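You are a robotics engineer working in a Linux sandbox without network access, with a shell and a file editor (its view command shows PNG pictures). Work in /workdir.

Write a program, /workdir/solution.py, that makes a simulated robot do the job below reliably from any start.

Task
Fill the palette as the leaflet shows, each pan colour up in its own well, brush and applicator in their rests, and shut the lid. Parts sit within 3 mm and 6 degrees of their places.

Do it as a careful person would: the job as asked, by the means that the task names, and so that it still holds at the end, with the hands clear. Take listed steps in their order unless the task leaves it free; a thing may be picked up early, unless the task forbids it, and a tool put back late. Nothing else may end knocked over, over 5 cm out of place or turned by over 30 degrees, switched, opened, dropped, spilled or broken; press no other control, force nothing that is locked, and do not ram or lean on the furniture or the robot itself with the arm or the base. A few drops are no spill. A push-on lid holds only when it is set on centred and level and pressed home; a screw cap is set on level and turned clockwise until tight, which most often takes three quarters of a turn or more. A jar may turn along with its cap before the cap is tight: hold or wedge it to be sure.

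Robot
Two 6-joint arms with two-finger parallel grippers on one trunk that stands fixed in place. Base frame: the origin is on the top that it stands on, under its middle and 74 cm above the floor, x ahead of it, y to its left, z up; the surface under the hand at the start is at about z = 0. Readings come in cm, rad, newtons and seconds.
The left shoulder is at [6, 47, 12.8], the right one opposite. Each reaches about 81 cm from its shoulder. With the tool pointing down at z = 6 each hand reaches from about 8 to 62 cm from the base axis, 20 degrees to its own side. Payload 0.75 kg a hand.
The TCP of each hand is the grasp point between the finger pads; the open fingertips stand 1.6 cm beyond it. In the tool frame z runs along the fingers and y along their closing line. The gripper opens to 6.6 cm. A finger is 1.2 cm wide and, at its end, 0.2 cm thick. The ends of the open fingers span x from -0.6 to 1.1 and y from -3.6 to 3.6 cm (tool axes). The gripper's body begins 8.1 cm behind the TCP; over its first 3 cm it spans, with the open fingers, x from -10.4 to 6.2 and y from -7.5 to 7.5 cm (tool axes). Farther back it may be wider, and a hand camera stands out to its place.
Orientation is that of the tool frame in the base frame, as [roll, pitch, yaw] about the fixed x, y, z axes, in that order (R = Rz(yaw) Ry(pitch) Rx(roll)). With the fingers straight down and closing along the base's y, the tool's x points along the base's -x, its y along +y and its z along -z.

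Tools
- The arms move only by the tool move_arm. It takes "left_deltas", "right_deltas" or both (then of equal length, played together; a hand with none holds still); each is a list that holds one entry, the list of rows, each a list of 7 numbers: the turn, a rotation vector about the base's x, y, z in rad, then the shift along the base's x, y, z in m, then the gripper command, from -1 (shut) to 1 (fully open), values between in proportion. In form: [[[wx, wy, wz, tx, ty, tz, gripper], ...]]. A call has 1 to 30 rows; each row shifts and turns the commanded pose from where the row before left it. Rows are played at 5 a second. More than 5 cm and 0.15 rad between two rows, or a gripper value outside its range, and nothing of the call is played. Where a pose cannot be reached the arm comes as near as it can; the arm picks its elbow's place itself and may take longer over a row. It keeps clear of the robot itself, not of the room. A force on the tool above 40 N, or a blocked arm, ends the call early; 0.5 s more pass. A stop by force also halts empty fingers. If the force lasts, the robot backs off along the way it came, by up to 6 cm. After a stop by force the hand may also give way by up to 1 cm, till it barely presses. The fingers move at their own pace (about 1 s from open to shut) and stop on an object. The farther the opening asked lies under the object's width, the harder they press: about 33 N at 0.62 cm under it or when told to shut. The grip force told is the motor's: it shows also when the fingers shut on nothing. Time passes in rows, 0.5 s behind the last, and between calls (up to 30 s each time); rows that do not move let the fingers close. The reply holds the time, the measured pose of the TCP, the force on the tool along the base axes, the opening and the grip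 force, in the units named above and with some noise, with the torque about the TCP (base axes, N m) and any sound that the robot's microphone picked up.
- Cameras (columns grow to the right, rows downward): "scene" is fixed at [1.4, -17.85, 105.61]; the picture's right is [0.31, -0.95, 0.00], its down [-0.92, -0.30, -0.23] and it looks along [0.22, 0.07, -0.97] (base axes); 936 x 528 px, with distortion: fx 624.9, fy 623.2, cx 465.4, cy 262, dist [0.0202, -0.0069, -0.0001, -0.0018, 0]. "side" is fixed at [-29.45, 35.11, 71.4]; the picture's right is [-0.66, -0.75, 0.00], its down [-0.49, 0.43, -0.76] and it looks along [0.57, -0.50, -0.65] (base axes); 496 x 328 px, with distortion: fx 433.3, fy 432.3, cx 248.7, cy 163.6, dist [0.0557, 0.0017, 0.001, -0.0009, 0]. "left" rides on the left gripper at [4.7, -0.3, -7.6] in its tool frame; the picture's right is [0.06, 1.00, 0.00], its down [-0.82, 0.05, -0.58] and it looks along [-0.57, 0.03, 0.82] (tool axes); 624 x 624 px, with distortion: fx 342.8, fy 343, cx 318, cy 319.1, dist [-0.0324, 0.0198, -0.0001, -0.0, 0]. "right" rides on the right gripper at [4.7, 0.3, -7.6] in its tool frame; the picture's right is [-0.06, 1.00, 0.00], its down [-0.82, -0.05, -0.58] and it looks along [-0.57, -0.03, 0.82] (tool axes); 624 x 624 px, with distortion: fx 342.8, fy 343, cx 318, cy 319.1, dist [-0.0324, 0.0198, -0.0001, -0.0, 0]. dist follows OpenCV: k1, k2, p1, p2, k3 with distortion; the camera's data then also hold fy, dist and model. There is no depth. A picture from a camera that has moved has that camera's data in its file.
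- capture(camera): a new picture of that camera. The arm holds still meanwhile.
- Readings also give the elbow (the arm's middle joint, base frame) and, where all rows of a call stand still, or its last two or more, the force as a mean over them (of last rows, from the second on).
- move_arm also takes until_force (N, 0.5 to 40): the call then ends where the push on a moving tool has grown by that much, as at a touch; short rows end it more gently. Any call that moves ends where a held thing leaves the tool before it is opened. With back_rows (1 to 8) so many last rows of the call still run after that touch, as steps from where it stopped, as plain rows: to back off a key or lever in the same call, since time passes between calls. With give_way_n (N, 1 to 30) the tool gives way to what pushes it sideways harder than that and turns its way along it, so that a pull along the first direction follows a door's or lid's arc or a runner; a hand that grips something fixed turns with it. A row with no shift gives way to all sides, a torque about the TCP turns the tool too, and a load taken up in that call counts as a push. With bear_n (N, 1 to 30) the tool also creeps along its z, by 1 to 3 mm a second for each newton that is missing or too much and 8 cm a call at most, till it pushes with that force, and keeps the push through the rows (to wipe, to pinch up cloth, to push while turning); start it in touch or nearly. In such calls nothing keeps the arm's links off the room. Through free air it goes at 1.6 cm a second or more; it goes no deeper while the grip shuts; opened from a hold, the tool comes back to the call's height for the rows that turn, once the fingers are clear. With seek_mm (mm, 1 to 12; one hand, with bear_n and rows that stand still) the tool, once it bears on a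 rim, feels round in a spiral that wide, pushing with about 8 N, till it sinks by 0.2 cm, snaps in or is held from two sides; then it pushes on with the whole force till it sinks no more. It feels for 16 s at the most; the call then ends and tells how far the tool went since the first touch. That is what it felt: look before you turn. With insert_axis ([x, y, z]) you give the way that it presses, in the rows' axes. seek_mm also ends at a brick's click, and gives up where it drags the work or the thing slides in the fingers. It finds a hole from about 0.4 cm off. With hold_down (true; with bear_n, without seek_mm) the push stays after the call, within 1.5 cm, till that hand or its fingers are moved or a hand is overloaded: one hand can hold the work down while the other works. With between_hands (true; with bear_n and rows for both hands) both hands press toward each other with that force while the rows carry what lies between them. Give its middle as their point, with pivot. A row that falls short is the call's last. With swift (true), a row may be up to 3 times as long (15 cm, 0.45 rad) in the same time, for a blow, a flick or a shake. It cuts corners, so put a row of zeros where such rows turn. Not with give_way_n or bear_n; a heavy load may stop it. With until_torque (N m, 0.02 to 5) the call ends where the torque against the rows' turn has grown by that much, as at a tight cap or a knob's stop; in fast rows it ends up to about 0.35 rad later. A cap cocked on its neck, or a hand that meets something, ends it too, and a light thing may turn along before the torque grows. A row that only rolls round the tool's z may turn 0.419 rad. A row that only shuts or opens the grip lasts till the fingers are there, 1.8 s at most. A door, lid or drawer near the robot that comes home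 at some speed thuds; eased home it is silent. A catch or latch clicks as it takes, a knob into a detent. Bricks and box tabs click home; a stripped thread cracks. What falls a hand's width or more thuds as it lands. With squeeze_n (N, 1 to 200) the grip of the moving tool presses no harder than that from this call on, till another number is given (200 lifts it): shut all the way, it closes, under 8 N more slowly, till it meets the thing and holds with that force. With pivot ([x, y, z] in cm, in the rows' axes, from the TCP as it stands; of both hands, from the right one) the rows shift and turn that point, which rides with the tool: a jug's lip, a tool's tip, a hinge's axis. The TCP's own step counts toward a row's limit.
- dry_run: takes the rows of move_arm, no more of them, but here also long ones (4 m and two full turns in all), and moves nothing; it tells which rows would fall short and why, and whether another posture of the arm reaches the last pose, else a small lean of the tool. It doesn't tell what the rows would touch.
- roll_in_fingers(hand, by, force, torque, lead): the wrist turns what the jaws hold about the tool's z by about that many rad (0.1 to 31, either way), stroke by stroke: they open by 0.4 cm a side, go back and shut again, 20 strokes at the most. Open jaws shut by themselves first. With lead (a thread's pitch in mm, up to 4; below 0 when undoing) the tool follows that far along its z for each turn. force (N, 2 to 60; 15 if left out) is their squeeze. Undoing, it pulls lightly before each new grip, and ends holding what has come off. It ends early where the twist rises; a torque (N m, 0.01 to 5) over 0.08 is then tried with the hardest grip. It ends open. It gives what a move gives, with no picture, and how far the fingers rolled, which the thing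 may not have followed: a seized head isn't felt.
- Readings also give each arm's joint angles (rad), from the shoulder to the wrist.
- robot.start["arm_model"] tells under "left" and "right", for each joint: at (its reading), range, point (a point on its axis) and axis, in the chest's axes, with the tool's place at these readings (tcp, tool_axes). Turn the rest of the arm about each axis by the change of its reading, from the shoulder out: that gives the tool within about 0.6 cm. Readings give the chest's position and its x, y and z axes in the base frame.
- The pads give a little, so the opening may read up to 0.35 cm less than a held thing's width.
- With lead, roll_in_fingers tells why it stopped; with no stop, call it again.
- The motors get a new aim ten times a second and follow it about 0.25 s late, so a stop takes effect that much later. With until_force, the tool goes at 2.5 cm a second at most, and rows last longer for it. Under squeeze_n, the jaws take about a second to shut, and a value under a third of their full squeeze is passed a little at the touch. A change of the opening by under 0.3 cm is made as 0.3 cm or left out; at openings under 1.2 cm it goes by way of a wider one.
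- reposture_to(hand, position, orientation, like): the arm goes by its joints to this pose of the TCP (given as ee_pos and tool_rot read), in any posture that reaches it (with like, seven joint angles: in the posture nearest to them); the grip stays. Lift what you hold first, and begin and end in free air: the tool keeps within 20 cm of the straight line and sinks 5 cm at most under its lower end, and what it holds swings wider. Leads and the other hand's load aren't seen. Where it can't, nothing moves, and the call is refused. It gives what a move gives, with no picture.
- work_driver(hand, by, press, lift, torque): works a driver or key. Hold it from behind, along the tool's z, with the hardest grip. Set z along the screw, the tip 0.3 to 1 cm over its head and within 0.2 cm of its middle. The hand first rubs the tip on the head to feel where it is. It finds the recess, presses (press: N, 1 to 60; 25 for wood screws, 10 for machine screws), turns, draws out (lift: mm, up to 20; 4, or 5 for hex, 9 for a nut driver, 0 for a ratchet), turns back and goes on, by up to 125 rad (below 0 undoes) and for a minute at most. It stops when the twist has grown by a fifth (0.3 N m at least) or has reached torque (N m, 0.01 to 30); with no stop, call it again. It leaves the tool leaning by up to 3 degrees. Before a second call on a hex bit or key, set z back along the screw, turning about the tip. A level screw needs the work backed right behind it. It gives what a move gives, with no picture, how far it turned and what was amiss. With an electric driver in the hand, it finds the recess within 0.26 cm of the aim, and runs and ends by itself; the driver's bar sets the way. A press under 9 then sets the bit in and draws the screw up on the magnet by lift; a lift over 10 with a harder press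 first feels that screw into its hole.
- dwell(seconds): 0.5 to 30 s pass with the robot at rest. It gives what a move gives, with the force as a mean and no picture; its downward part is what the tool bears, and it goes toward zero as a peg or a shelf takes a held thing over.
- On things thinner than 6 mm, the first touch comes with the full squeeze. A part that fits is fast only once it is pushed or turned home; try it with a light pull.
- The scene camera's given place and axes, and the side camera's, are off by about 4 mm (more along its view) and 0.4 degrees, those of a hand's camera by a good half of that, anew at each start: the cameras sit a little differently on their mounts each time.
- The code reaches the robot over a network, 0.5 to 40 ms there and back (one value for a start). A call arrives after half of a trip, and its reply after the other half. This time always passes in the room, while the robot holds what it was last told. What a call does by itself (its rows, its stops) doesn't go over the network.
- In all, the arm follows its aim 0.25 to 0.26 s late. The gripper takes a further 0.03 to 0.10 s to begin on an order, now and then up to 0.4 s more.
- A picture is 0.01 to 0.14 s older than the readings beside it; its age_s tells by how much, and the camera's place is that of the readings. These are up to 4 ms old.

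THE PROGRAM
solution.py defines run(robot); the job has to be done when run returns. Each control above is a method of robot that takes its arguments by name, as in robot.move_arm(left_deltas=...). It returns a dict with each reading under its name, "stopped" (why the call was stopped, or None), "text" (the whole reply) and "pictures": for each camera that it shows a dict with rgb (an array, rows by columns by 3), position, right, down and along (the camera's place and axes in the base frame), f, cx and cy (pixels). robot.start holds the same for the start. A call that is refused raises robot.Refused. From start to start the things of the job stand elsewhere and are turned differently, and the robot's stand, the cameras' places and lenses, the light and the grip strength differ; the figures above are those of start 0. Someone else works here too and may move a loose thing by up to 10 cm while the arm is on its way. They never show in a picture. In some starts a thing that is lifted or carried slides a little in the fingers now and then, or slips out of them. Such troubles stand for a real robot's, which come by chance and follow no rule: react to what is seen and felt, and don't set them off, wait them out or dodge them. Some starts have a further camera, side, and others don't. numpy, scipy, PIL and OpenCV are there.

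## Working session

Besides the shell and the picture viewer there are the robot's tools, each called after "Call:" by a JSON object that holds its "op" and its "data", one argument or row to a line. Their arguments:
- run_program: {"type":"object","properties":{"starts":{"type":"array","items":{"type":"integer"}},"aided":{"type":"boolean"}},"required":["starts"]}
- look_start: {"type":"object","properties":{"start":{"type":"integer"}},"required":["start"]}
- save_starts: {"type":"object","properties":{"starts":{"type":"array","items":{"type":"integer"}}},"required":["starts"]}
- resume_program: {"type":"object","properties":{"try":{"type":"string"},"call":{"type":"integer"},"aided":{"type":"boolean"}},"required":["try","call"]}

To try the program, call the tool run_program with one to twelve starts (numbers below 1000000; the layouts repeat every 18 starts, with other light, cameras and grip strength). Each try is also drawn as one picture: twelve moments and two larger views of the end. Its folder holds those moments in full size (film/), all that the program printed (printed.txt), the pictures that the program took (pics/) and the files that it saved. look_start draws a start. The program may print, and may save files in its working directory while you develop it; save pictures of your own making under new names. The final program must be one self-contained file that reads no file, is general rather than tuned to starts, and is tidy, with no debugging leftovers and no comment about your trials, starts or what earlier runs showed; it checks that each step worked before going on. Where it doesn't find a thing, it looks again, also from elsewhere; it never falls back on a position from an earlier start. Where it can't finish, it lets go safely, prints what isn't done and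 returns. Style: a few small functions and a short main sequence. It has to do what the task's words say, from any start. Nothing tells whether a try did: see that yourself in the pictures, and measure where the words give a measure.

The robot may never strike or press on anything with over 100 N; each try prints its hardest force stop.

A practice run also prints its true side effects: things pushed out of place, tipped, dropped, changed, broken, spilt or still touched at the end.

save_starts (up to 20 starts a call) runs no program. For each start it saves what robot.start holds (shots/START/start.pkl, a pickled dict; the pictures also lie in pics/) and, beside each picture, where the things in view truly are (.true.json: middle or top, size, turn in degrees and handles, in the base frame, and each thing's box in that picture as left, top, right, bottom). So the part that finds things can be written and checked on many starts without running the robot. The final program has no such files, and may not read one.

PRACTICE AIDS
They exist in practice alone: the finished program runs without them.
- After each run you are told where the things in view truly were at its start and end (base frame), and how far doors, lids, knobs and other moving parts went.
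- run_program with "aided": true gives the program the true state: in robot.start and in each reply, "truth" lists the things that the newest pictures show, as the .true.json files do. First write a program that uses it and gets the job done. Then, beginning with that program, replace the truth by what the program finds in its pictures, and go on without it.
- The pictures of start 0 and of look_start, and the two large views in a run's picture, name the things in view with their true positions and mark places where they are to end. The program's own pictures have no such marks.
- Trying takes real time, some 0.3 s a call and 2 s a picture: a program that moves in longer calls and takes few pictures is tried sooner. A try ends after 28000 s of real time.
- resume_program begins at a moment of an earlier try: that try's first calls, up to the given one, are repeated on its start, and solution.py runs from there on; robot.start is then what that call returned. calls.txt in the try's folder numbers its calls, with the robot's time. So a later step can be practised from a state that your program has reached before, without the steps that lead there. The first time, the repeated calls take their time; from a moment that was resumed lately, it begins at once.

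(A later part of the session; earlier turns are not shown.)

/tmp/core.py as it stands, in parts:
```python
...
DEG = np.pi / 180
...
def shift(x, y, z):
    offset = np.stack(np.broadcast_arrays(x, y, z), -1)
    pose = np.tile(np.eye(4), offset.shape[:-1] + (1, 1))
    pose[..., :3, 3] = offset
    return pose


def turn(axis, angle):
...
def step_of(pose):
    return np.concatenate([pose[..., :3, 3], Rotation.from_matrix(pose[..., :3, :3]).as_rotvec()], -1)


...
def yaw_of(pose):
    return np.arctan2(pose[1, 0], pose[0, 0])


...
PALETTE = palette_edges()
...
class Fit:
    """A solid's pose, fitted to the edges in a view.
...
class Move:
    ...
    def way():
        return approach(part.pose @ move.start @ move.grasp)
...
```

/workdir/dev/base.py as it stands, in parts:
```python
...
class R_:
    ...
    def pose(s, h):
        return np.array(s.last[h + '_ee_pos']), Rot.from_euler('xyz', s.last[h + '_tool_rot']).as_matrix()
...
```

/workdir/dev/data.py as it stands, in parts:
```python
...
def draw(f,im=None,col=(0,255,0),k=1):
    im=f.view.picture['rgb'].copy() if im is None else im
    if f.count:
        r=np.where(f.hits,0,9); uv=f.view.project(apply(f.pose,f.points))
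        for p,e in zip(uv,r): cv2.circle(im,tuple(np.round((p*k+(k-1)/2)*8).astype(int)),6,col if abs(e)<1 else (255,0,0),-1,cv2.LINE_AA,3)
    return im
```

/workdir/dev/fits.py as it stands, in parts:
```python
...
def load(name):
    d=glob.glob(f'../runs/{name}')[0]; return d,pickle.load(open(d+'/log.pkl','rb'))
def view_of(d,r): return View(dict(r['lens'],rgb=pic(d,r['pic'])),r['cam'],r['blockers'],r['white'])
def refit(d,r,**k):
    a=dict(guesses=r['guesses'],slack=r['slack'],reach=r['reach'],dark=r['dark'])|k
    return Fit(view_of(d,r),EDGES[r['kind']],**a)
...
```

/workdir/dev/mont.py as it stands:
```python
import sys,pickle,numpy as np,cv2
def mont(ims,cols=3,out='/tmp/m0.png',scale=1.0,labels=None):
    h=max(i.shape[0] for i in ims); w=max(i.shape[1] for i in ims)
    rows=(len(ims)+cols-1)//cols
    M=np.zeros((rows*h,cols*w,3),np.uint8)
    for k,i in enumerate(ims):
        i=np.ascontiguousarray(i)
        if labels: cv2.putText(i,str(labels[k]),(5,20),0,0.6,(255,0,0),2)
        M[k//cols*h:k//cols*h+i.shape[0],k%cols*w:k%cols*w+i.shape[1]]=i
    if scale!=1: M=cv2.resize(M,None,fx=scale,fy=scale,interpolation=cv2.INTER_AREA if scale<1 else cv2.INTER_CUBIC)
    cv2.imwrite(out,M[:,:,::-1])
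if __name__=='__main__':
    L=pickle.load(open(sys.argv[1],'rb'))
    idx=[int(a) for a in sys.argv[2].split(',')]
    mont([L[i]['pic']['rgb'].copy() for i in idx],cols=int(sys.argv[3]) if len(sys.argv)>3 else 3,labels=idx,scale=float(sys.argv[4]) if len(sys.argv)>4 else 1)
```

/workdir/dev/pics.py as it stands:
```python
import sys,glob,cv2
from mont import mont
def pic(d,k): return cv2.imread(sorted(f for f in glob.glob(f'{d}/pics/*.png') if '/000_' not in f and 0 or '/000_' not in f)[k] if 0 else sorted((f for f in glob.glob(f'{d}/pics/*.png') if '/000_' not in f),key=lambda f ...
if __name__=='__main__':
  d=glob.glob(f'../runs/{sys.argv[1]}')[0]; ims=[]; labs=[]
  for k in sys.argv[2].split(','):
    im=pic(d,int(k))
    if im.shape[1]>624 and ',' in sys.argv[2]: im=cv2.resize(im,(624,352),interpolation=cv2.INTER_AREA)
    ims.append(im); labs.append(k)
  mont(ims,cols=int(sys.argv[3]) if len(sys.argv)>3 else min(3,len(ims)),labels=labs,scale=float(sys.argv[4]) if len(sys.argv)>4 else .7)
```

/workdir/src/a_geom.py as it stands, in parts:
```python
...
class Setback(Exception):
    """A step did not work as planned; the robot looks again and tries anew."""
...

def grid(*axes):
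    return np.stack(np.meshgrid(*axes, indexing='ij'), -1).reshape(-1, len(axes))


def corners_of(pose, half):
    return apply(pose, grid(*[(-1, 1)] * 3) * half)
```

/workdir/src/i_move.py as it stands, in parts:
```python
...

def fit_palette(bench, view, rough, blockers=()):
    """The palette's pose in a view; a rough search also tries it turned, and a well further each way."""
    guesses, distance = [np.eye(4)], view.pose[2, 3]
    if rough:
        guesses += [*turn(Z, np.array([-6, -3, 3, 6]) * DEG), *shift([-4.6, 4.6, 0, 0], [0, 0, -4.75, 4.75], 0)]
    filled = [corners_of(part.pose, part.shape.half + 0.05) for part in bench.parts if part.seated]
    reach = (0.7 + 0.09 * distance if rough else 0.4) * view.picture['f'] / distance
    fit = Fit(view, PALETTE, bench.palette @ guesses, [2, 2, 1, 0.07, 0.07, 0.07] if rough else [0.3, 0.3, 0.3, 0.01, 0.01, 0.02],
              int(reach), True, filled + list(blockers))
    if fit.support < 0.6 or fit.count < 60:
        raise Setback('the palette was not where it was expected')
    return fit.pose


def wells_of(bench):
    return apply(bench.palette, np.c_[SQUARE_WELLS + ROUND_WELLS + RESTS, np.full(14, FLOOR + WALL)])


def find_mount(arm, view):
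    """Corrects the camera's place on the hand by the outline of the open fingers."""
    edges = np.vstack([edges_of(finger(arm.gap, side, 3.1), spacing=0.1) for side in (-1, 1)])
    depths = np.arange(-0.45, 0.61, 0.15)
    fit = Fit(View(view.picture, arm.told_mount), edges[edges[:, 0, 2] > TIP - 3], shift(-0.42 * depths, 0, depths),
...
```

```bash
cd /workdir; cat src/j_work.py src/k_main.py src/z_debug.py; cat /tmp/exp.py
```

```text
# ---------------------------------------------------------------- handling

SQUEEZE = 15


def sight_part(arm, part, reach):
    """Corrects the pose of a part that lies before the fingers."""
    fit = fit_part(arm.look(), part, part.pose, [1, 1, 0.05, 0.01, 0.01, 0.1], reach)
    if fit.support < 0.6:
        part.lose(part.pose)
        raise Setback(f'the {part.name} was no longer where it had been')
    part.pose = fit.pose


def pick(bench, part, move):
    arm, width = move.arm, 2 * part.shape.half[1]

    def way():
        return approach(part.pose @ move.start @ move.grasp)
    arm.opening = width + PLAY
    travel(bench, arm, arm.joints(way()[0]))
    sight_part(arm, part, 1.5)
    arm.reach(way()[1:3])
    sight_part(arm, part, 0.4)
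    arm.reach(way()[2])
    arm.reach(way()[3], 0.15)
    arm.grip(0, squeeze_n=SQUEEZE)
    if abs(arm.gap - width + 0.1) > 0.35:
        arm.grip(width + PLAY)
        arm.reach(way()[2::-1])
        part.lose(part.pose)
        raise Setback(f'the fingers missed the {part.name}')
    path, depth = way(), (inv(arm.tool()) @ part.pose)[:3, 3] * (1, 0, 1)
    arm.part, arm.hold = part, shift(*depth) @ inv(shift(*move.grasp[:3, 3] * -1) @ move.grasp)
    part.pose, part.seated = None, False
    arm.reach(path[2::-1])


def sight_load(arm, view):
    """Corrects where the part sits between the fingers, and returns its corners."""
    part = arm.part
    if arm.gap < 2 * part.shape.half[1] - 0.5:
        raise Setback(f'the {part.name} is no longer in the hand')
    fit = fit_part(View(view.picture, view.pose), part, arm.tool() @ arm.hold, [0.3, 0.03, 0.15, 0.005, 0.1, 0.005], 0.6)
    if fit.support > 0.55:
        arm.hold = inv(arm.tool()) @ fit.pose
    return corners_of(arm.tool() @ arm.hold, part.shape.half + 0.15)


def wriggle(shape):
    """A part's way into its place, in that place's frame: one corner low, it circles down until the walls catch it."""
    done = np.linspace(0, 1, 31)
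    angle, radius = 5 * np.pi * done + 1.25 * np.pi, 0.4 * np.minimum(1, 6 * (1 - done))
    lean = 0.09 / shape.half[0]
    heights = np.interp(done, [0, 0.03, 0.2, 0.8, 1], [HOVER, 0.8, 0.5, 0.15, -0.1])
    return shift(radius * np.cos(angle), radius * np.sin(angle), heights) @ pose_of([0, 0, 0, -lean, lean, 0])


def put(bench, part, move):
    arm = move.arm

    def goal(offset=np.eye(4)):
        return (bench.palette @ move.goal if move.home else move.goal) @ offset @ inv(arm.hold)

    def aim(rough):
        view = arm.look()
        load = sight_load(arm, view)
        if move.home:
            bench.move_palette(fit_palette(bench, view, rough, [load]))
    travel(bench, arm, arm.joints(approach(goal())[0]))
    aim(True)
    arm.reach(approach(goal())[1:3])
    aim(False)
    arm.reach(goal(wriggle(part.shape) if move.home else shift(0, 0, -0.15)), 0.08)
    way = approach(shift(*arm.tool()[:3, 3] - goal()[:3, 3]) @ goal())
    part.pose, arm.part = way[-1] @ arm.hold, None
    arm.grip(2 * part.shape.half[1] + PLAY)
    arm.reach(way[2::-1])
    if move.home:
        inspect(bench, arm.look(), [part])
        if not part.seated:
            raise Setback(f'the {part.name} does not sit in its place')


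def inspect(bench, view, parts):
    """Checks that these parts sit in their places."""
    for part in parts:
        part.seated = True
    bench.move_palette(bench.palette)
    bench.move_palette(fit_palette(bench, view, False))
    for part in parts:
        fit = fit_part(view, part, part.pose, [0.5, 0.5, 0.02, 0.01, 0.01, 0.1], 0.5)
        if fit.support < 0.6 or not close(fit.pose, part.pose, 0.25, 4 * DEG):
            part.lose(part.pose)


def lid_contact(angle):
    """Where the shut fingertips are, in the palette's frame, when they touch the lid from outside at that angle."""
    if angle < 80 * DEG:
        return (HINGE @ turn(X, -angle) @ shift(0, -12.2, LID_DEPTH + 0.3 * np.sin(angle)))[1:3, 3]
    corner = HINGE @ turn(X, -angle) @ shift(0, -LID_LENGTH if angle > 90 * DEG else -12.2, LID_DEPTH)
    return np.array([corner[1, 3] + 0.9, 13.0])


def push_lid(bench, angle):
    """Pushes the lid from outside with the shut fingers until it stands at that angle."""
    contacts = np.array([lid_contact(at) for at in np.linspace(bench.lid_angle, angle, 16)])
    away = np.array([np.sin(bench.lid_angle), max(np.cos(bench.lid_angle), 0)])
    start = contacts[0] + 2.2 * away
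    end = contacts[-1] + (2 * np.sin(angle), 0.5)
    points = np.vstack([start + (0, 7), start, contacts, end, end + (0, 7)])
    stances = grid([0, -4, 4, -8, 8], np.arange(12) * 30 * DEG, np.array([0, -20, 20]) * DEG)
    along, yaw, tilt = stances.T[..., None]
    paths = bench.palette @ shift(along, *points.T) @ turn(Z, yaw) @ turn(Y, np.pi - tilt) @ shift(-TIP_X, 0, -TIP)
    things = bench.tall_things(2)
    costs = [effort(bench, arm, paths[:, ::2], 0, things[:-1]) + effort(bench, arm, paths[:, :2], 0, things[-1:])
             + np.abs(stances[:, 0]) / 4 + 4 * np.abs(stances[:, 2]) + np.abs(np.cos(stances[:, 1])) / 2 for arm in bench.arms]
    who, best = np.unravel_index(np.argmin(costs), np.shape(costs))
    if not np.isfinite(costs[who][best]):
        raise Setback('no arm reaches the lid')
    arm, path = bench.arms[who], paths[best]
    arm.opening = 0
    travel(bench, arm, arm.joints(path[0]))
    arm.reach(path[1])
    arm.reach(path[2:-3], 0.3)
    arm.reach(shift(0, 0, -0.4 * (angle == 0)) @ path[-3], 0.06)
    height = (inv(bench.palette) @ arm.tool() @ shift(TIP_X, 0, TIP))[2, 3]
    bench.lid_angle = angle
    arm.reach(path[-2:])
    return height


# ---------------------------------------------------------------- the job

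def next_move(bench):
    """The part to move next and how. Where the open lid leaves no room to work, it is first pushed more upright."""
    for arm in bench.arms:
        if arm.part:
            return arm.part, Move(bench, arm.part)
    waiting = sorted((part for part in bench.parts if not part.seated), key=lambda part: part.setbacks)
    for part in waiting:
        if part.pose is None:
            search(bench, part)
    for part in waiting:
        if taking(bench, part).min() < 5:
            return part, Move(bench, part)
    now, costs = bench.lid_angle, {}
    for bench.lid_angle in [now, *np.arange(now - 12 * DEG, 84 * DEG, -10 * DEG)]:
        costs[bench.lid_angle] = 2 * (bench.lid_angle < now) + sum(
            min(taking(bench, part).min() + handling(bench, part, bench.palette @ part.home @ part.shape.turns).min(), 30)
            for part in waiting)
    bench.lid_angle, best = now, min(costs, key=costs.get)
    if best < now:
        push_lid(bench, best)
    part = min(waiting, key=lambda part: taking(bench, part).min())
    return part, Move(bench, part)


def fill(bench):
    while not all(part.seated for part in bench.parts):
        part, move = next_move(bench)
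        if not np.isfinite(move.cost):
            raise Setback(f'no way was found to take the {part.name} to its place')
        if not move.arm.part:
            pick(bench, part, move)
        put(bench, part, move)


def shut(bench):
    height = push_lid(bench, 0)
    survey(bench)
    if bench.lid_angle > 0 or height > 4.2:
        raise Setback('the lid is not shut')


def recover(bench):
    for arm in bench.arms:
        if arm.part and arm.gap < 2 * arm.part.shape.half[1] - 0.5:
            arm.part.lose(arm.tool())
            arm.part = None
    survey(bench)


def run(robot):
    bench = Bench(robot)
    steps = [calibrate, study_leaflet, fill, shut]
    for _ in range(12):
        try:
            recover(bench)
            while steps:
                steps[0](bench)
                steps.pop(0)
            return
        except (Setback, robot.Refused) as trouble:
            print(trouble)
    print('Not done:', [part.name for part in bench.parts if not part.seated])


# ================================================================ development only
import pickle, time, traceback
np.set_printoptions(precision=2, suppress=True, linewidth=200)
LOG, NOTE, STATE = [], open('note.txt', 'w'), dict(calls=0, truth=None, pic=-1)


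def say(*a):
    print(f"p{STATE['pic']} {STATE.get('t', 0):5.0f}s", *a, file=NOTE, flush=True)


class Spy:
    def __init__(self, robot):
        self._r = robot

    def __getattr__(self, name):
        f = getattr(self._r, name)
        if name not in ('move_arm', 'capture', 'reposture_to', 'dwell'):
            return f

        def call(*a, **k):
            r = f(*a, **k)
            STATE['calls'] += 1
            STATE['t'] = r.get('time_s', STATE.get('t', 0))
            if name == 'capture':
                STATE['truth'] = r.get('truth')
                STATE['pic'] += 1
            if r.get('stopped') or r.get('heard'):
                say('   !!', name, r.get('stopped'), r.get('heard'))
            return r
        return call


def true_near(name, pose):
    best = None
    for t in STATE['truth'] or []:
        if name in t['name'] and 'lid' not in t['name']:
            d = norm(np.array(t['centre']) - pose[:3, 3])
            if best is None or d < best[0]:
                best = d, t


def rel_truth(part, pose, bench):
    kind = {SQUARE: 'square', ROUND: 'round'}.get(part.shape, part.name)
    t, p = true_near(kind, pose), true_near('palette', bench.palette)
    if not t or not p or part.home is None:
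        return ''
    P = shift(*p['centre'][:2], 0) @ turn(Z, p['yaw'] * DEG)
    true = (inv(P @ shift(0, .13, .1) @ part.home) @ shift(*t["centre"]))[:3, 3]
    mine = (inv(bench.palette @ part.home) @ pose)[:3, 3]
    return f"mine {mine} true {true} tilt {t['tilt']} yaw {(t['yaw'] - p['yaw'] + 45) % 90 - 45:.0f}"


def wrap(name, after):
    f = globals()[name]

    def g(*a, **k):
        try:
            r = f(*a, **k)
        except Setback as e:
            say('  ', name, 'SETBACK', e)
            raise
        after(r, *a, **k)
        return r
    globals()[name] = g


_Fit = Fit.__init__
def _fit(self, view, edges, guesses, slack, reach, dark=False, blockers=()):
    _Fit(self, view, edges, guesses, slack, reach, dark, blockers)
    kind = {id(PALETTE): 'palette', id(TRAY): 'tray', id(SQUARE.edges): 'square', id(ROUND.edges): 'round', id(STICK.edges): 'stick'}.get(id(edges), 'finger')
    LOG.append(dict(kind=kind, pic=STATE['pic'], lens={k: v for k, v in view.picture.items() if k != 'rgb'}, cam=view.pose, white=view.white,
                    guesses=guesses, slack=slack, reach=reach, dark=dark, blockers=view.blockers + list(blockers), truth=STATE['truth'],
                    pose=getattr(self, 'pose', None), support=self.support, count=self.count, part=STATE.get('part'), palette=STATE['bench'].palette))
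    STATE['fit'] = self
Fit.__init__ = _fit

_follow = Arm.follow
def _fol(self, path, pace=1.0, **k):
    q0 = self.q
    _follow(self, path, pace, **k)
    LOG.append(dict(kind='move', side=self.side, q0=q0, path=np.array(path), q=self.q, command=self.command,
                    offset=self.offset, pace=pace, call=STATE['calls'], force=self.reply[self.side + '_wrist_force']))
    if pace < 0.2:
        say('      reach err', (self.tool() - self.tool(path[-1]))[:3, 3], 'F', self.reply[self.side + '_wrist_force'])
Arm.follow = _fol

_Move = Move.__init__
def _mv(self, bench, part):
    t = time.time(); _Move(self, bench, part); STATE['part'] = part.name
    say('MOVE', part.name, self.arm.side, f'tilt {np.degrees(np.arcsin(self.grasp[0, 2])):.0f} cost {self.cost:.1f}', 'home' if self.home else self.goal[:2, 3], f'{time.time() - t:.1f}s')
Move.__init__ = _mv

_Bench = Bench.__init__
def _b(self, robot):
    _Bench(self, robot); STATE['bench'] = self
Bench.__init__ = _b

def _sup():
    return f"sup {STATE['fit'].support:.2f}/{STATE['fit'].count}"

def _err(part):
    t = true_near({SQUARE: 'square', ROUND: 'round'}.get(part.shape, part.name), part.pose)
    return part.pose[:3, 3] - t['centre'] if t else ''

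wrap('survey', lambda r, b: say('survey palette', b.palette[:2, 3], round(yaw_of(b.palette) / DEG), 'lid', round(b.lid_angle / DEG)))
wrap('calibrate', lambda r, b: say('calibrated', [np.degrees(a.offset) for a in b.arms], b.palette[:2, 3], round(yaw_of(b.palette) / DEG, 1), true_near('palette', b.palette)['centre']))
wrap('read_leaflet', lambda r, v: say('leaflet', r and (r[0][:3, 3], np.degrees(np.arccos(r[0][2, 2])).round(), getattr(v, 'doubt', ''))))
wrap('find_parts', lambda r, b, v: say('found', [p.name for p in b.parts if p.pose is not None and not p.seated]))
wrap('sight_part', lambda r, a, p, reach: say('   sight', _sup(), _err(p)))
wrap('sight_load', lambda r, a, v: say('   load', _sup(), a.hold[:3, 3], f'pitch {np.degrees(np.arctan2(a.hold[2, 0], -a.hold[2, 2])):.1f} gap {a.gap}'))
def _pal(r, b, v, rough, blockers=()):
    held = [a for a in b.arms if a.part]
    old = b.palette; b.palette = r
    say('   palette', _sup(), step_of(inv(old) @ r) * [1, 1, 1, 57, 57, 57], *[rel_truth(a.part, a.tool() @ a.hold, b) for a in held])
    b.palette = old
wrap('fit_palette', _pal)
wrap('inspect', lambda r, b, v, parts: say('   inspect', _sup(), [p.seated for p in parts], rel_truth(parts[-1], STATE['fit'].pose, b) if STATE['fit'].count else ''))
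wrap('push_lid', lambda r, b, a: say('lid pushed', round(a / DEG), r))
for _n in ('pick', 'put', 'search', 'travel'):
    wrap(_n, lambda *a: None)

_run = run
def run(robot):
    t = time.time()
    try:
        _run(Spy(robot))
    except Exception:
        say(traceback.format_exc()); print(traceback.format_exc()[-400:])
    finally:
        say('end', f'real {time.time() - t:.0f}s')
        pickle.dump(LOG, open('log.pkl', 'wb'))
def tuck(shape,corner,upto=24):
    corner=np.r_[corner,-shape.half[2]]; way=unit(corner*(1,1,0))
    rows=np.arange(1,upto+1); keys=[0,4,8,9,14,20,24]
    push,height,lean=(np.interp(rows,keys,v) for v in ([0,-.55,-.55,-.55,.55,.5,.2],[HOVER,1,.2,.2,.2,.1,-.25],[0,1,1,1,1,0,0]))
    return np.array([shift(*(corner+p*way+(0,0,h)))@pose_of([0,0,0,*(np.cross((0,0,1),way)*a*.52/norm(corner[:2]))])@shift(*-corner) for p,h,a in zip(push,height,lean)])
def trials(bench,name,rng):
    part=next(p for p in bench.parts if p.name==name)
    while True:
        try:
            if part.pose is None: search(bench,part)
            move=Move(bench,part); pick(bench,part,move); arm=move.arm
            if move.home: break
            put(bench,part,move)
        except Setback: recover(bench)
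    def goal(d=np.eye(4)): return bench.palette@move.goal@d@inv(arm.hold)
    def aim(rough=False):
        view=arm.look(); bench.move_palette(fit_palette(bench,view,rough,[sight_load(arm,view)]))
    def report(tag):
        view=arm.look(); t=true_near('pan',arm.tool()@arm.hold); p=true_near('palette',bench.palette)
        P=shift(*p['centre'][:2],0)@turn(Z,p['yaw']*DEG)@shift(0,.13,.1)@move.goal
        say('T',name,arm.side,tag,'true',(inv(P)@shift(*t['centre']))[:3,3],'tilt',t['tilt'],'mine',(inv(bench.palette@move.goal)@arm.tool()@arm.hold)[:3,3],'F',arm.reply[arm.side+'_wrist_force'],'pal',p['centre'][:2],p['yaw'])
    travel(bench,arm,arm.joints(approach(goal())[0])); aim(True)
    for k in range(6):
        arm.reach(approach(goal())[1:3]); aim(True)
        cs=BLOCK*(1.5 if part.shape is SQUARE else 1.34)
        cost=effort(bench,arm,np.array([goal(tuck(part.shape,c)[[3,8,13]]) for c in cs]),3,bench.obstacles(part))
        c=cs[(cost+rng.uniform(0,3,4)).argmin()]; o=rng.normal(0,.1,3)*(k>0)
        try: arm.trace(goal(shift(*o)@tuck(part.shape,c)))
        except Setback as e: say('T   setback',e)
        report(f'{np.sign(c)} {o} {cost.round(1)}')
        if arm.command is None: arm.regain()
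        elif k<5: arm.reach(approach(goal())[2],.2)
    way = approach(arm.tool()); part.pose, arm.part = way[-1] @ arm.hold, None
    arm.grip(2 * part.shape.half[1] + PLAY); arm.reach(way[2::-1]); inspect(bench, arm.look(), [part])
def _run(robot):
    bench=Bench(robot); survey(bench); calibrate(bench); study_leaflet(bench); rng=np.random.default_rng(1)
    for name in ('black','teal','pink'): trials(bench,name,rng)
```

```bash
cd /workdir; cat dev/m6.py; cat dev/pd; dev/build; dev/pd m6.py 018_start0 018_start2 019_start2 014_start0 014_start1 2>&1 | tail -30; tail -5 runs/019_start2/note.txt; grep -c . runs/019_start2/calls.txt
```

```text
from data import *
np.set_printoptions(precision=1,suppress=True,linewidth=220)
class A(Arm):
    def __init__(s,side): s.side=side; s.base=shift(6,47 if side=='left' else -47,12.8)
R=[]
for run in sys.argv[1:]:
    for l in pickle.load(open(f'../runs/{run}/log.pkl','rb')):
        if l['kind']=='move' and l['pace']>.13:
            p=np.vstack([l['q0'],l['path']]); d=p[-1]-p[-2]
            R.append((run+l['side'],l['q'],l['command']-(l['q']-l['offset']),d,l['pace'],(A(l['side']).tool(l['q'])-A(l['side']).tool(p[-1]))[:3,3]))
g=np.array([r[0] for r in R]); q,lag,d,pace,err=(np.array([r[i] for r in R]) for i in range(1,6)); lag*=1e3
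up,fore,hand=np.sin(q[:,1]),np.sin(q[:,1]+q[:,2]),np.sin(q[:,1]+q[:,2]+q[:,4]); one=0*up+1
D=np.sign(d); sag=A('left').sag(q)*1e3
print(len(R),'z err descending',[(k,err[(g==k)&(pace==.4)&(d[:,2]>0),2].mean().round(2)) for k in np.unique(g)])
for j in range(6):
    ok=np.abs(d[:,j])>.015
    F={1:dict(one=one,up=up,fore=fore,hand=hand,D=D[:,1],Dup=D[:,1]*up),2:dict(one=one,fore=fore,hand=hand,D=D[:,2],Df=D[:,2]*fore),4:dict(one=one,hand=hand,D=D[:,4],Dh=D[:,4]*np.abs(hand))}.get(j,dict(one=one,D=D[:,j]))
    M=np.array(list(F.values())).T[ok]; x=np.linalg.lstsq(M,lag[ok,j],rcond=None)[0]; res=lag[ok,j]-M@x; now=(lag-sag-D*FRICTION*1e3)[ok,j]
    print(j,ok.sum(),dict(zip(F,x.round(1).tolist())),'res %.1f'%res.std(),'now %.1f sd %.1f'%(now.mean(),now.std()),'grp',np.array([[res[(g[ok]==k)&(D[ok,j]==s)].mean() for s in(-1,1)] for k in np.unique(g)]).ravel(),'pace',np.array([(res*D[ok,j])[pace[ok]==p].mean() for p in (.15,.4,1) if (pace[ok]==p).any()]))
#!/bin/bash
cd /workdir/dev; OMP_NUM_THREADS=1 OPENBLAS_NUM_THREADS=1 PYTHONPATH=/workdir/dev:$PYTHONPATH python "$@"
1360 solution.py
/workdir/dev/m6.py:19: RuntimeWarning: Mean of empty slice.
  print(j,ok.sum(),dict(zip(F,x.round(1).tolist())),'res %.1f'%res.std(),'now %.1f sd %.1f'%(now.mean(),now.std()),'grp',np.array([[res[(g[ok]==k)&(D[ok,j]==s)].mean() for s in(-1,1)] for k in np.unique(g)]).ravel(),'pace',np.array([(res*D[ok,j])[pace[ok]==p].mean() for p in (.15,.4,1) if (pace[ok]==p).any()]))
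numpy/_core/_methods.py:144: RuntimeWarning: invalid value encountered in scalar divide
  ret = ret.dtype.type(ret / rcount)
904 z err descending [(np.str_('014_start0left'), np.float64(0.11)), (np.str_('014_start0right'), np.float64(-0.11)), (np.str_('014_start1left'), np.float64(0.1)), (np.str_('014_start1right'), np.float64(0.04)), (np.str_('018_start0left'), np.float64(-0.06)), (np.str_('018_start0right'), np.float64(0.07)), (np.str_('018_start2left'), np.float64(0.14)), (np.str_('018_start2right'), np.float64(0.08)), (np.str_('019_start2left'), np.float64(0.34)), (np.str_('019_start2right'), np.float64(0.28))]
0 72 {'one': -1.3, 'D': 5.5} res 2.9 now -1.1 sd 3.3 grp [-1.   3.   0.3 -0.8  nan  0.  -2.2  1.5  0.2  1.5  0.4 -2.6  3.8  1.1  0.8 -0.2  nan  0.4 -0.8  nan] pace [ 0.5 -0.9]
1 394 {'one': -8.1, 'up': -18.3, 'fore': -1.0, 'hand': -1.2, 'D': 9.1, 'Dup': 6.8} res 4.2 now 0.9 sd 5.2 grp [ 3.   1.  -2.7 -4.5 -2.3 -0.1  1.4 -0.2  3.   0.7  2.4  1.7 -2.2 -0.5 -0.3 -1.  -3.4  4.5  4.5  3.9] pace [-0.2 -0.1 -0.2]
2 362 {'one': -10.7, 'fore': 1.2, 'hand': -2.4, 'D': 11.1, 'Df': -3.4} res 6.3 now 0.6 sd 6.6 grp [-1.6 -0.7  4.2  2.4 -3.3  1.5 -0.8  0.6 -2.8 -3.1 -0.4 -2.2  5.1  5.1 -1.1  2.  -6.9 -3.8 -8.  -4.2] pace [ 0.4 -0.5  0.7]
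3 52 {'one': 1.5, 'D': 3.1} res 5.0 now 1.3 sd 5.1 grp [ 2.2 -2.7 -1.9  0.9  nan  nan  nan  nan  2.6  0.2  2.1 -0.2  nan  nan  nan  nan  nan  nan  nan  nan] pace [-5.4 -1.6  2.7]
4 447 {'one': 0.0, 'hand': -4.3, 'D': 1.7, 'Dh': 5.8} res 5.3 now -1.2 sd 5.4 grp [ 0.5  0.9  0.5  0.9  0.  -1.   0.9  0.4  0.5  1.8 -1.2 -0.9 -2.2 -6.1  0.7 -0.9  2.   0.3  2.9  4.4] pace [-0.4 -0.3  0.3]
5 65 {'one': 0.2, 'D': 6.4} res 6.2 now 0.8 sd 6.8 grp [-0.7 -6.3  2.1  4.3  nan -3.2 -3.7  nan -2.2 -5.3 -0.5 -3.2  8.2 -0.9  1.9  3.8  nan -1.2  0.7  nan] pace [ 0.1 -4.1  0.2]
  File "solution.py", line 925, in fit_palette
    raise Setback('the palette was not where it was expected')
<run_path>.Setback: the palette was not where it was expected

p37   210s end real 247s
99
```

View /workdir/start0/pics/000_scene.png

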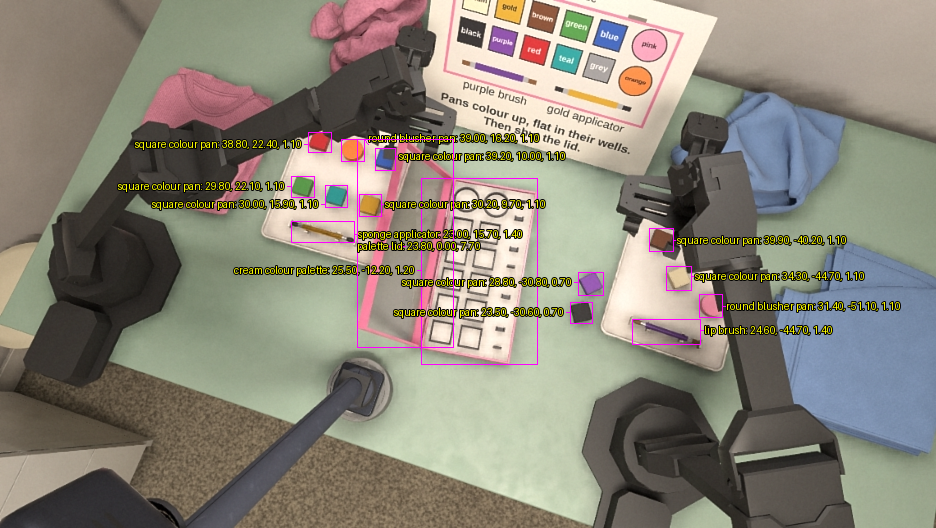

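```bash
cd /workdir; cat dev/fits.py dev/t5.py dev/data.py; grep -n "palette sup\|SETBACK" runs/019_start2/note.txt | tail -8
```

```text
from data import *
from pics import pic
from mont import mont
EDGES=dict(palette=PALETTE,tray=TRAY,square=SQUARE.edges,round=ROUND.edges,stick=STICK.edges)
def load(name):
    d=glob.glob(f'../runs/{name}')[0]; return d,pickle.load(open(d+'/log.pkl','rb'))
def view_of(d,r): return View(dict(r['lens'],rgb=pic(d,r['pic'])),r['cam'],r['blockers'],r['white'])
def refit(d,r,**k):
    a=dict(guesses=r['guesses'],slack=r['slack'],reach=r['reach'],dark=r['dark'])|k
    return Fit(view_of(d,r),EDGES[r['kind']],**a)
if __name__=='__main__':
    d,L=load(sys.argv[1]); ims=[]; labs=[]
    for k in map(int,sys.argv[2].split(',')):
        im=pic(d,k); lab=str(k)
        for r in L:
            if r.get('pic')==k and r['kind'] in EDGES:
                f=refit(d,r); draw(f,im); lab+=f' {f.support:.2f}'
        ims.append(im[:420,60:564] if len(sys.argv)<5 else im); labs.append(lab)
    mont(ims,cols=int(sys.argv[3]),labels=labs,scale=.9 if len(sys.argv)<5 else float(sys.argv[4]))
from fits import *
d,L=load(sys.argv[1])
for r in L:
    if r['kind']=='palette' and r['slack'][0]>1:
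        f=refit(d,r); print(r['pic'],'%.2f %d'%(f.support,f.count),step_of(inv(r['palette'])@f.pose)[:3],end=' | ')
print()
for r in L:
    if r['kind'] in('square','round') and r['slack'][1]<.05:
        v=view_of(d,r); v.blockers=[]
        g=np.reshape(r['guesses'],(-1,4,4))[0]
        f=Fit(v,EDGES[r['kind']],g,[0.3, 0.03, 0.1, 0.005, 0.3, 0.005],r['reach'])
        t=min((t for t in r['truth'] if 'pan' in t['name']),key=lambda t:norm(np.array(t['centre'])+(-.65,-.15,0)-f.pose[:3,3]))
        print(r['pic'],r['part'],'%.2f %d'%(f.support,f.count),'tilt %.1f'%np.degrees(np.arccos(f.pose[2,2])),t['tilt'],f.pose[:3,3]-t['centre'])
import pickle, glob, sys, os, subprocess
import numpy as np
np.set_printoptions(precision=2, suppress=True, linewidth=220)
SQ='cream gold brown green blue black purple red teal grey'.split()
def build():
    src=''.join(open(f).read() for f in sorted(glob.glob('/workdir/src/[a-y]_*.py')))
    open('/tmp/core.py','w').write(src); sys.path.insert(0,'/tmp')
build()
from core import *
def surveys():
    return {int(f.split('start')[1].split('/')[0]):f for f in sorted(glob.glob('/workdir/runs/00[6-9]_start*/log.pkl'))}
def layout(log):
    "named truth from any capture that lists all ten squares"
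    out={}
    for r in log:
        tr=r['truth']; sq=[t for t in tr if t['name']=='square colour pan']; rd=[t for t in tr if t['name']=='round blusher pan']
        if len(sq)==10: out.update(zip(SQ,sq))
        if len(rd)==2: out.update(zip(('pink','orange'),rd))
        for t in tr:
            k={'lip brush':'brush','sponge applicator':'applicator','cream colour palette':'palette'}.get(t['name'],t['name'] if 'colour pan' not in t['name'] and 'blusher' not in t['name'] else None)
            if k: out[k]=t
    return out
def tpose(t): return shift(*t['centre'])@turn(Z,t['yaw']*DEG)
def hand_view(pic,gap,mount=None):
    cam=camera_pose(pic); tool=cam@inv(mount)
    return View(pic,cam,[apply(tool,finger(gap,s,8.3,.13).reshape(-1,3)) for s in (-1,1)])
def draw(f,im=None,col=(0,255,0),k=1):
    im=f.view.picture['rgb'].copy() if im is None else im
    if f.count:
        r=np.where(f.hits,0,9); uv=f.view.project(apply(f.pose,f.points))
        for p,e in zip(uv,r): cv2.circle(im,tuple(np.round((p*k+(k-1)/2)*8).astype(int)),6,col if abs(e)<1 else (255,0,0),-1,cv2.LINE_AA,3)
    return im
33:p22   131s    palette sup 0.80/217 [ 0.   -0.   -0.01 -0.07 -0.03  0.03] mine [ 0.15 -0.06  1.9 ] true [ 0.14 -0.03  2.  ] tilt 6 yaw 0
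35:p24   140s    palette sup 0.97/517 [ 0.01 -0.03  0.01 -0.01 -0.14  0.1 ]
43:p28   167s    palette sup 0.91/735 [ 0.02 -0.25 -0.01 -0.02 -0.17 -0.06] mine [-0.29 -0.81  7.93] true [-0.3 -1.   8.1] tilt 1 yaw 0
45:p29   170s    palette sup 0.92/360 [0.04 0.07 0.   0.23 0.23 0.1 ] mine [-0.11 -0.08  1.94] true [-0.06 -0.24  2.1 ] tilt 2 yaw 0
48:p31   180s    palette sup 0.76/316 [-0.01 -0.31 -0.13  0.74  0.4  -0.4 ] mine [0.04 0.32 2.11] true [-0.03  0.17  2.1 ] tilt 1 yaw 0
51:p33   190s    palette sup 0.71/289 [ 0.04 -0.28  0.04  0.09 -0.08 -0.37] mine [-0.    0.25  1.92] true [-0.06  0.11  1.9 ] tilt 1 yaw 1
54:p35   200s    palette sup 0.70/288 [-0.   -0.31 -0.03  0.07  0.07 -0.53] mine [0.05 0.3  1.96] true [0.04 0.08 1.9 ] tilt 0 yaw 0
57:p37   210s    fit_palette SETBACK the palette was not where it was expected
```

```bash
cd /workdir; dev/pd fits.py 019_start2 29,35,37 3 0.75
```

```text
(no output)
```

View /tmp/m0.png

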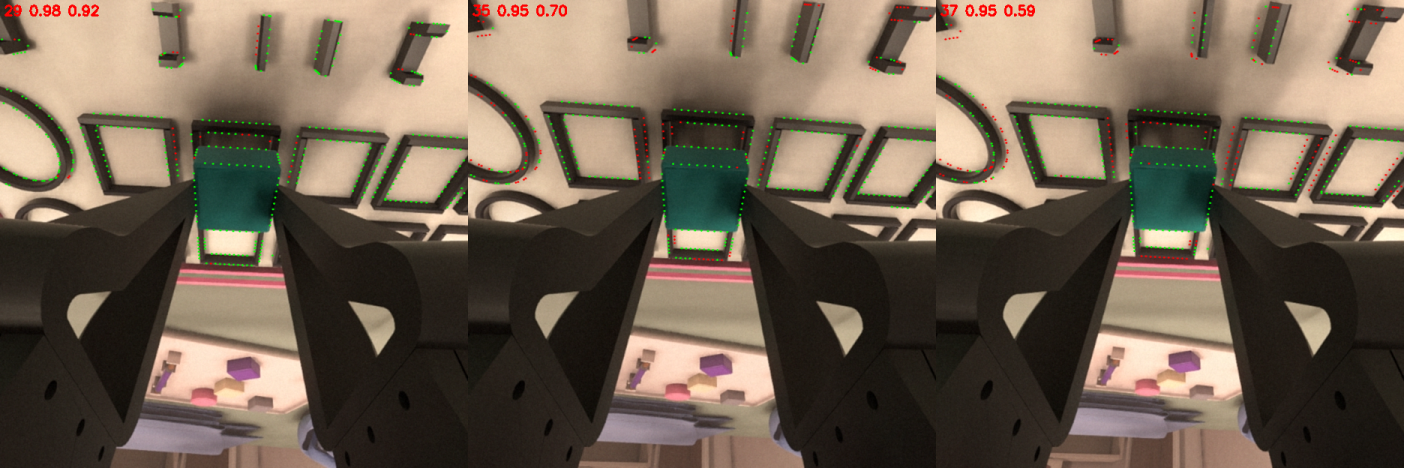

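```bash
cd /workdir; cat > dev/t6.py <<'E'
from fits import *
import time
d,L=load(sys.argv[1]); want=list(map(int,sys.argv[2].split(',')))
for r in L:
    if r['kind']=='palette' and r['pic'] in want:
        v=view_of(d,r); p=[t for t in r['truth'] if t['name']=='cream colour palette'][0]
        out=[]
        for dx,dy,a in [(0,0,0),(.25,0,0),(-.25,0,0),(0,.25,0),(0,-.25,0),(0,-.5,0),(0,0,2),(0,0,-2)]:
            t=time.time(); f=Fit(v,PALETTE,r['palette']@shift(dx,dy,0)@turn(Z,a*DEG),r['slack'],r['reach'],True)
            out.append(f'{f.support:.2f}')
            if f.support>=max(map(float,out)): b=f
        print(r['pic'],r['reach'],out,b.pose[:3,3],round(yaw_of(b.pose)/DEG,1),step_of(inv(r['pose'])@b.pose)*[1,1,1,57,57,57],p['centre'],p['yaw'],f'{time.time()-t:.2f}')
E
dev/pd t6.py 019_start2 28,29,31,33,35,37
```

```text
Traceback (most recent call last):
  File "/workdir/dev/t6.py", line 12, in <module>
    print(r['pic'],r['reach'],out,b.pose[:3,3],round(yaw_of(b.pose)/DEG,1),step_of(inv(r['pose'])@b.pose)*[1,1,1,57,57,57],p['centre'],p['yaw'],f'{time.time()-t:.2f}')
                                  ^
NameError: name 'b' is not defined
```

```bash
cd /workdir; sed -i 's/if f.support>=max(map(float,out)): b=f/if f.support+.005>=max(map(float,out)): b=f/' dev/t6.py; dev/pd t6.py 019_start2 28,29,31,33,35,37
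```

```text
28 44 ['0.91', '0.91', '0.91', '0.91', '0.91', '0.91', '0.91', '0.91'] [23.14 -8.73  0.05] -160.6 [-0.   -0.    0.   -0.01  0.   -0.  ] [23.0, -9.0, 1.2] -162.0 0.17
29 50 ['0.92', '0.91', '0.91', '0.91', '0.65', '0.62', '0.91', '0.92'] [23.13 -8.81  0.05] -160.5 [-0.   -0.    0.    0.   -0.02 -0.02] [23.0, -9.0, 1.2] -162.0 0.17
31 50 ['0.76', '0.76', '0.75', '0.48', '0.91', '0.92', '0.49', '0.52'] [22.96 -8.47  0.04] -161.1 [ 0.06 -0.07  0.12 -0.76 -0.47 -0.22] [22.8, -8.7, 1.2] -162.0 0.17
33 50 ['0.71', '0.71', '0.71', '0.53', '0.71', '0.86', '0.47', '0.50'] [22.82 -8.22  0.08] -161.4 [ 0.06 -0.07  0.12 -0.76 -0.41 -0.19] [22.7, -8.5, 1.2] -163.0 0.15
35 50 ['0.70', '0.61', '0.70', '0.57', '0.72', '0.90', '0.48', '0.52'] [22.71 -7.91  0.06] -162.0 [ 0.07 -0.08  0.14 -0.87 -0.45 -0.19] [22.6, -8.2, 1.2] -163.0 0.16
37 50 ['0.59', '0.60', '0.71', '0.60', '0.80', '0.86', '0.49', '0.70'] [22.73 -7.58  0.03] -162.6 [-0.07 -0.16  0.31 -1.89 -1.16 -0.51] [22.6, -7.8, 1.2] -164.0 0.16
```

```bash
cd /workdir; python - <<'E'
import re
p='src/i_move.py'; s=open(p).read()
a=s.index('def fit_palette'); b=s.index('def wells_of')
s=s[:a]+'''def fit_palette(bench, view, rough, blockers=()):
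    """The palette's pose in a view; a rough search also tries it turned, and a well further each way."""
    blockers = [corners_of(part.pose, part.shape.half + 0.05) for part in bench.parts if part.seated] + list(blockers)

    def fit_from(guesses, reach):
        return Fit(view, PALETTE, guesses, [1, 1, 0.5, 0.03, 0.03, 0.05],
                   int(reach * view.picture['f'] / view.pose[2, 3]), True, blockers)
    best, middle = fit_from(bench.palette, 0.6), bench.palette
    if rough or best.support < 0.6:
        guesses = [np.eye(4), *turn(Z, np.array([-6, -3, 3, 6]) * DEG), *shift([-4.6, 4.6, 0, 0], [0, 0, -4.75, 4.75], 0)]
        best = max(best, fit_from(middle @ guesses, 0.7 + 0.09 * view.pose[2, 3]), key=lambda fit: fit.count)
    if best.support > 0.4:
        middle = middle @ flattened(inv(middle) @ best.pose)
    for offset in shift(*grid([0, -0.3, 0.3], [0, -0.3, 0.3], [0]).T):
        if best.support < 0.88:
            best = max(best, fit_from(middle @ offset, 0.6), key=lambda fit: fit.count)
    if best.support < 0.6 or best.count < 60:
        raise Setback('the palette was not where it was expected')
    return best.pose


'''+s[b:]
open(p,'w').write(s)
p='src/a_geom.py'; s=open(p).read()
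s=s.replace('''def grid(''','''def flattened(pose):
    return shift(*pose[:2, 3], 0) @ turn(Z, yaw_of(pose))


def grid(''')
open(p,'w').write(s)
E
cat > dev/t6.py <<'E'
from fits import *
import time,core
class B: pass
for run in sys.argv[1:]:
    d,L=load(run); o=[]; t=time.time()
    for r in L:
        if r['kind']=='palette':
            v=view_of(d,r); b=B(); b.parts=[]; b.palette=r['palette']
            S=[]; 
            class F(Fit):
                def __init__(s,*a): Fit.__init__(s,*a); S.append(s)
            core.Fit=F
            try: p=fit_palette(b,v,r['slack'][0]>1)
            except Setback: o.append(f"{r['pic']}:FAIL"); continue
            f=max(S,key=lambda f:f.count); e=norm((p-r['pose'])[:3,3])
            if e>.08 or f.support<.85: o.append(f"{r['pic']}:{r['support']:.2f}>{f.support:.2f}/{len(S)} d{e:.2f}")
    print(run,sum(r['kind']=='palette' for r in L),f'{time.time()-t:.0f}s',' | '.join(o))
E
dev/pd t6.py 019_start2 018_start0 018_start2
```

```text
019_start2 20 24s 12:0.80>0.80/11 d0.00 | 14:0.80>0.84/11 d0.04 | 16:0.81>0.82/11 d0.00 | 18:0.80>0.83/11 d0.05 | 20:0.78>0.79/11 d0.05 | 22:0.80>0.81/11 d0.00 | 31:0.76>0.91/3 d0.15 | 33:0.71>0.86/11 d0.15 | 35:0.70>0.90/4 d0.17 | 37:0.59>0.87/11 d0.35
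018_start0 63 35s 15:0.82>0.84/10 d0.00 | 24:0.80>0.80/10 d0.01 | 29:0.79>0.82/10 d0.02 | 38:0.76>0.82/10 d0.25 | 47:0.77>0.77/10 d0.00 | 52:0.71>0.75/10 d0.13 | 59:0.76>0.80/10 d0.10 | 69:0.73>0.83/10 d0.35 | 74:0.74>0.78/10 d0.46 | 79:0.83>0.83/10 d0.00 | 94:0.84>0.85/10 d0.00 | 130:0.84>0.84/10 d0.00 | 135:0.76>0.74/10 d0.34 | 140:0.73>0.83/10 d0.08 | 157:0.99>0.99/2 d0.09
018_start2 48 26s 18:0.87>0.86/10 d0.52 | 23:0.80>0.80/10 d0.00 | 33:0.77>0.77/10 d0.00 | 38:0.80>0.80/10 d0.00 | 43:0.81>0.83/10 d0.00 | 59:0.76>0.76/10 d0.00 | 64:0.74>0.74/10 d0.00 | 73:0.83>0.83/11 d0.00 | 74:0.79>0.79/10 d0.00 | 79:0.83>0.84/10 d0.04 | 80:0.95>0.96/1 d0.10 | 89:0.82>0.83/10 d0.00
```

```bash
cd /workdir; cat > dev/t7.py <<'E'
from fits import *
import core
class B: pass
ims=[];labs=[]
for spec in sys.argv[1:]:
    run,ks=spec.split(':'); d,L=load(run)
    for k in map(int,ks.split(',')):
        r=[r for r in L if r['kind']=='palette' and r['pic']==k][0]
        v=view_of(d,r); b=B(); b.parts=[]; b.palette=r['palette']; S=[]
        class F(Fit):
            def __init__(s,*a): Fit.__init__(s,*a); S.append(s)
        core.Fit=F; p=fit_palette(b,v,r['slack'][0]>1); f=max(S,key=lambda f:f.count)
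        print(k,r['part'],'old',step_of(inv(r['palette'])@r['pose'])*[1,1,1,57,57,57],r['count'],'new',step_of(inv(r['palette'])@p)*[1,1,1,57,57,57],f.count,[int(s.count) for s in S])
        ims.append(draw(f)[:400]); labs.append(f'{k} {f.support:.2f}')
mont(ims,cols=2,labels=labs,scale=1)
E
dev/pd t7.py 018_start0:38,69,74 018_start2:18
```

```text
38 green old [-0.05 -0.04  0.   -0.27 -0.12  0.02] 280 new [-0.11 -0.12  0.23  0.08  0.94  0.37] 284 [278, 282, 280, 273, 279, 284, 276, 281, 279, 273]
69 red old [-0.   -0.03 -0.    0.05  0.08 -0.02] 183 new [ 0.13 -0.22 -0.27 -2.09 -0.65  0.33] 197 [184, 183, 183, 183, 181, 197, 182, 183, 195, 182]
74 teal old [-0.02 -0.04  0.04  0.13  0.07 -0.09] 166 new [ 0.14 -0.3  -0.31 -1.63 -0.63  0.37] 170 [165, 165, 168, 156, 166, 166, 156, 164, 170, 165]
18 cream old [ 0.01  0.06  0.04  0.03 -0.07  0.09] 187 new [-0.04 -0.03 -0.47 -1.15  1.99 -0.08] 193 [187, 187, 187, 187, 186, 193, 186, 187, 188, 187]
```

View /tmp/m0.png

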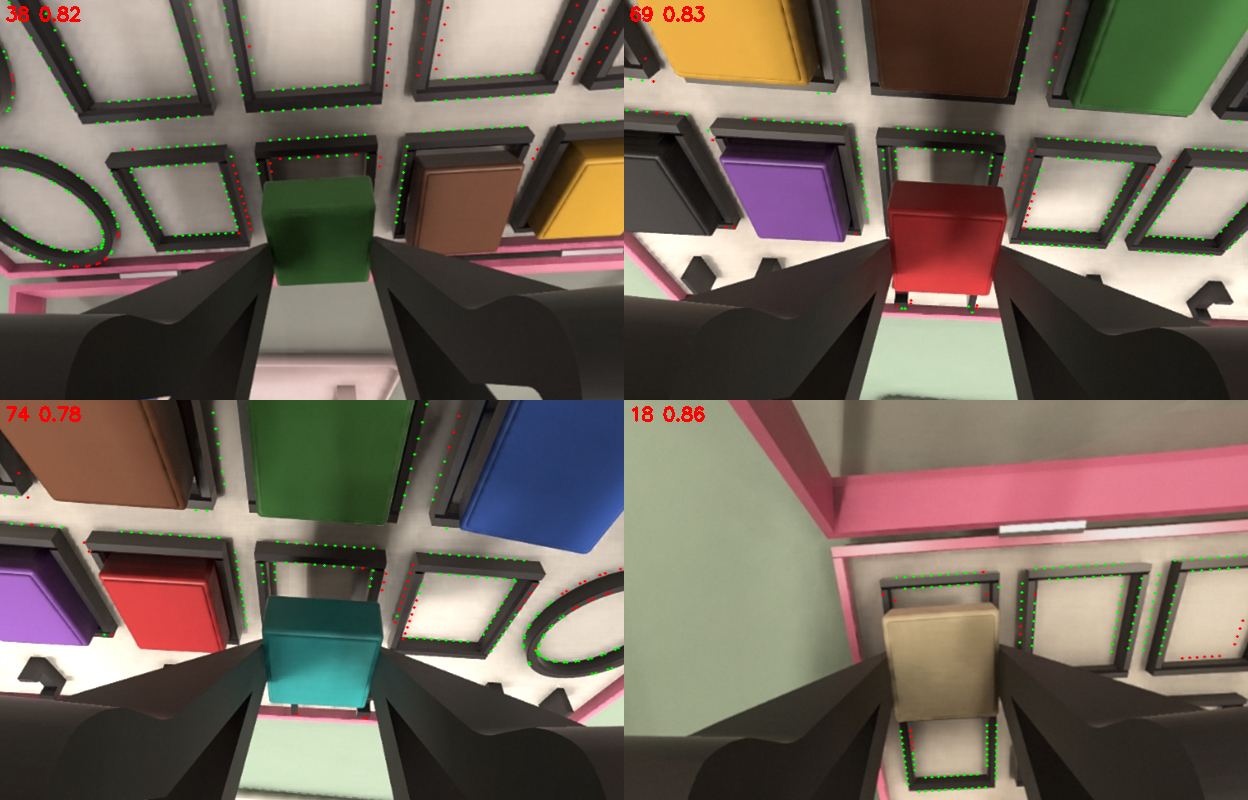

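```bash
cd /workdir; cat > dev/t8.py <<'E'
from fits import *
run,k,x0,y0,x1,y1=sys.argv[1],*map(int,sys.argv[2:7]); d,L=load(run)
r=[r for r in L if r['kind']=='palette' and r['pic']==k][0]; f=refit(d,r)
im=cv2.resize(((pic(d,k)/255)**.6*255).astype(np.uint8),None,fx=4,fy=4,interpolation=cv2.INTER_CUBIC); draw(f,im,k=4)
mont([im[y0*4:y1*4,x0*4:x1*4]],cols=1,labels=[''],scale=1)
E
dev/pd t8.py 018_start0 69 240 100 600 270
```

```text
(no output)
```

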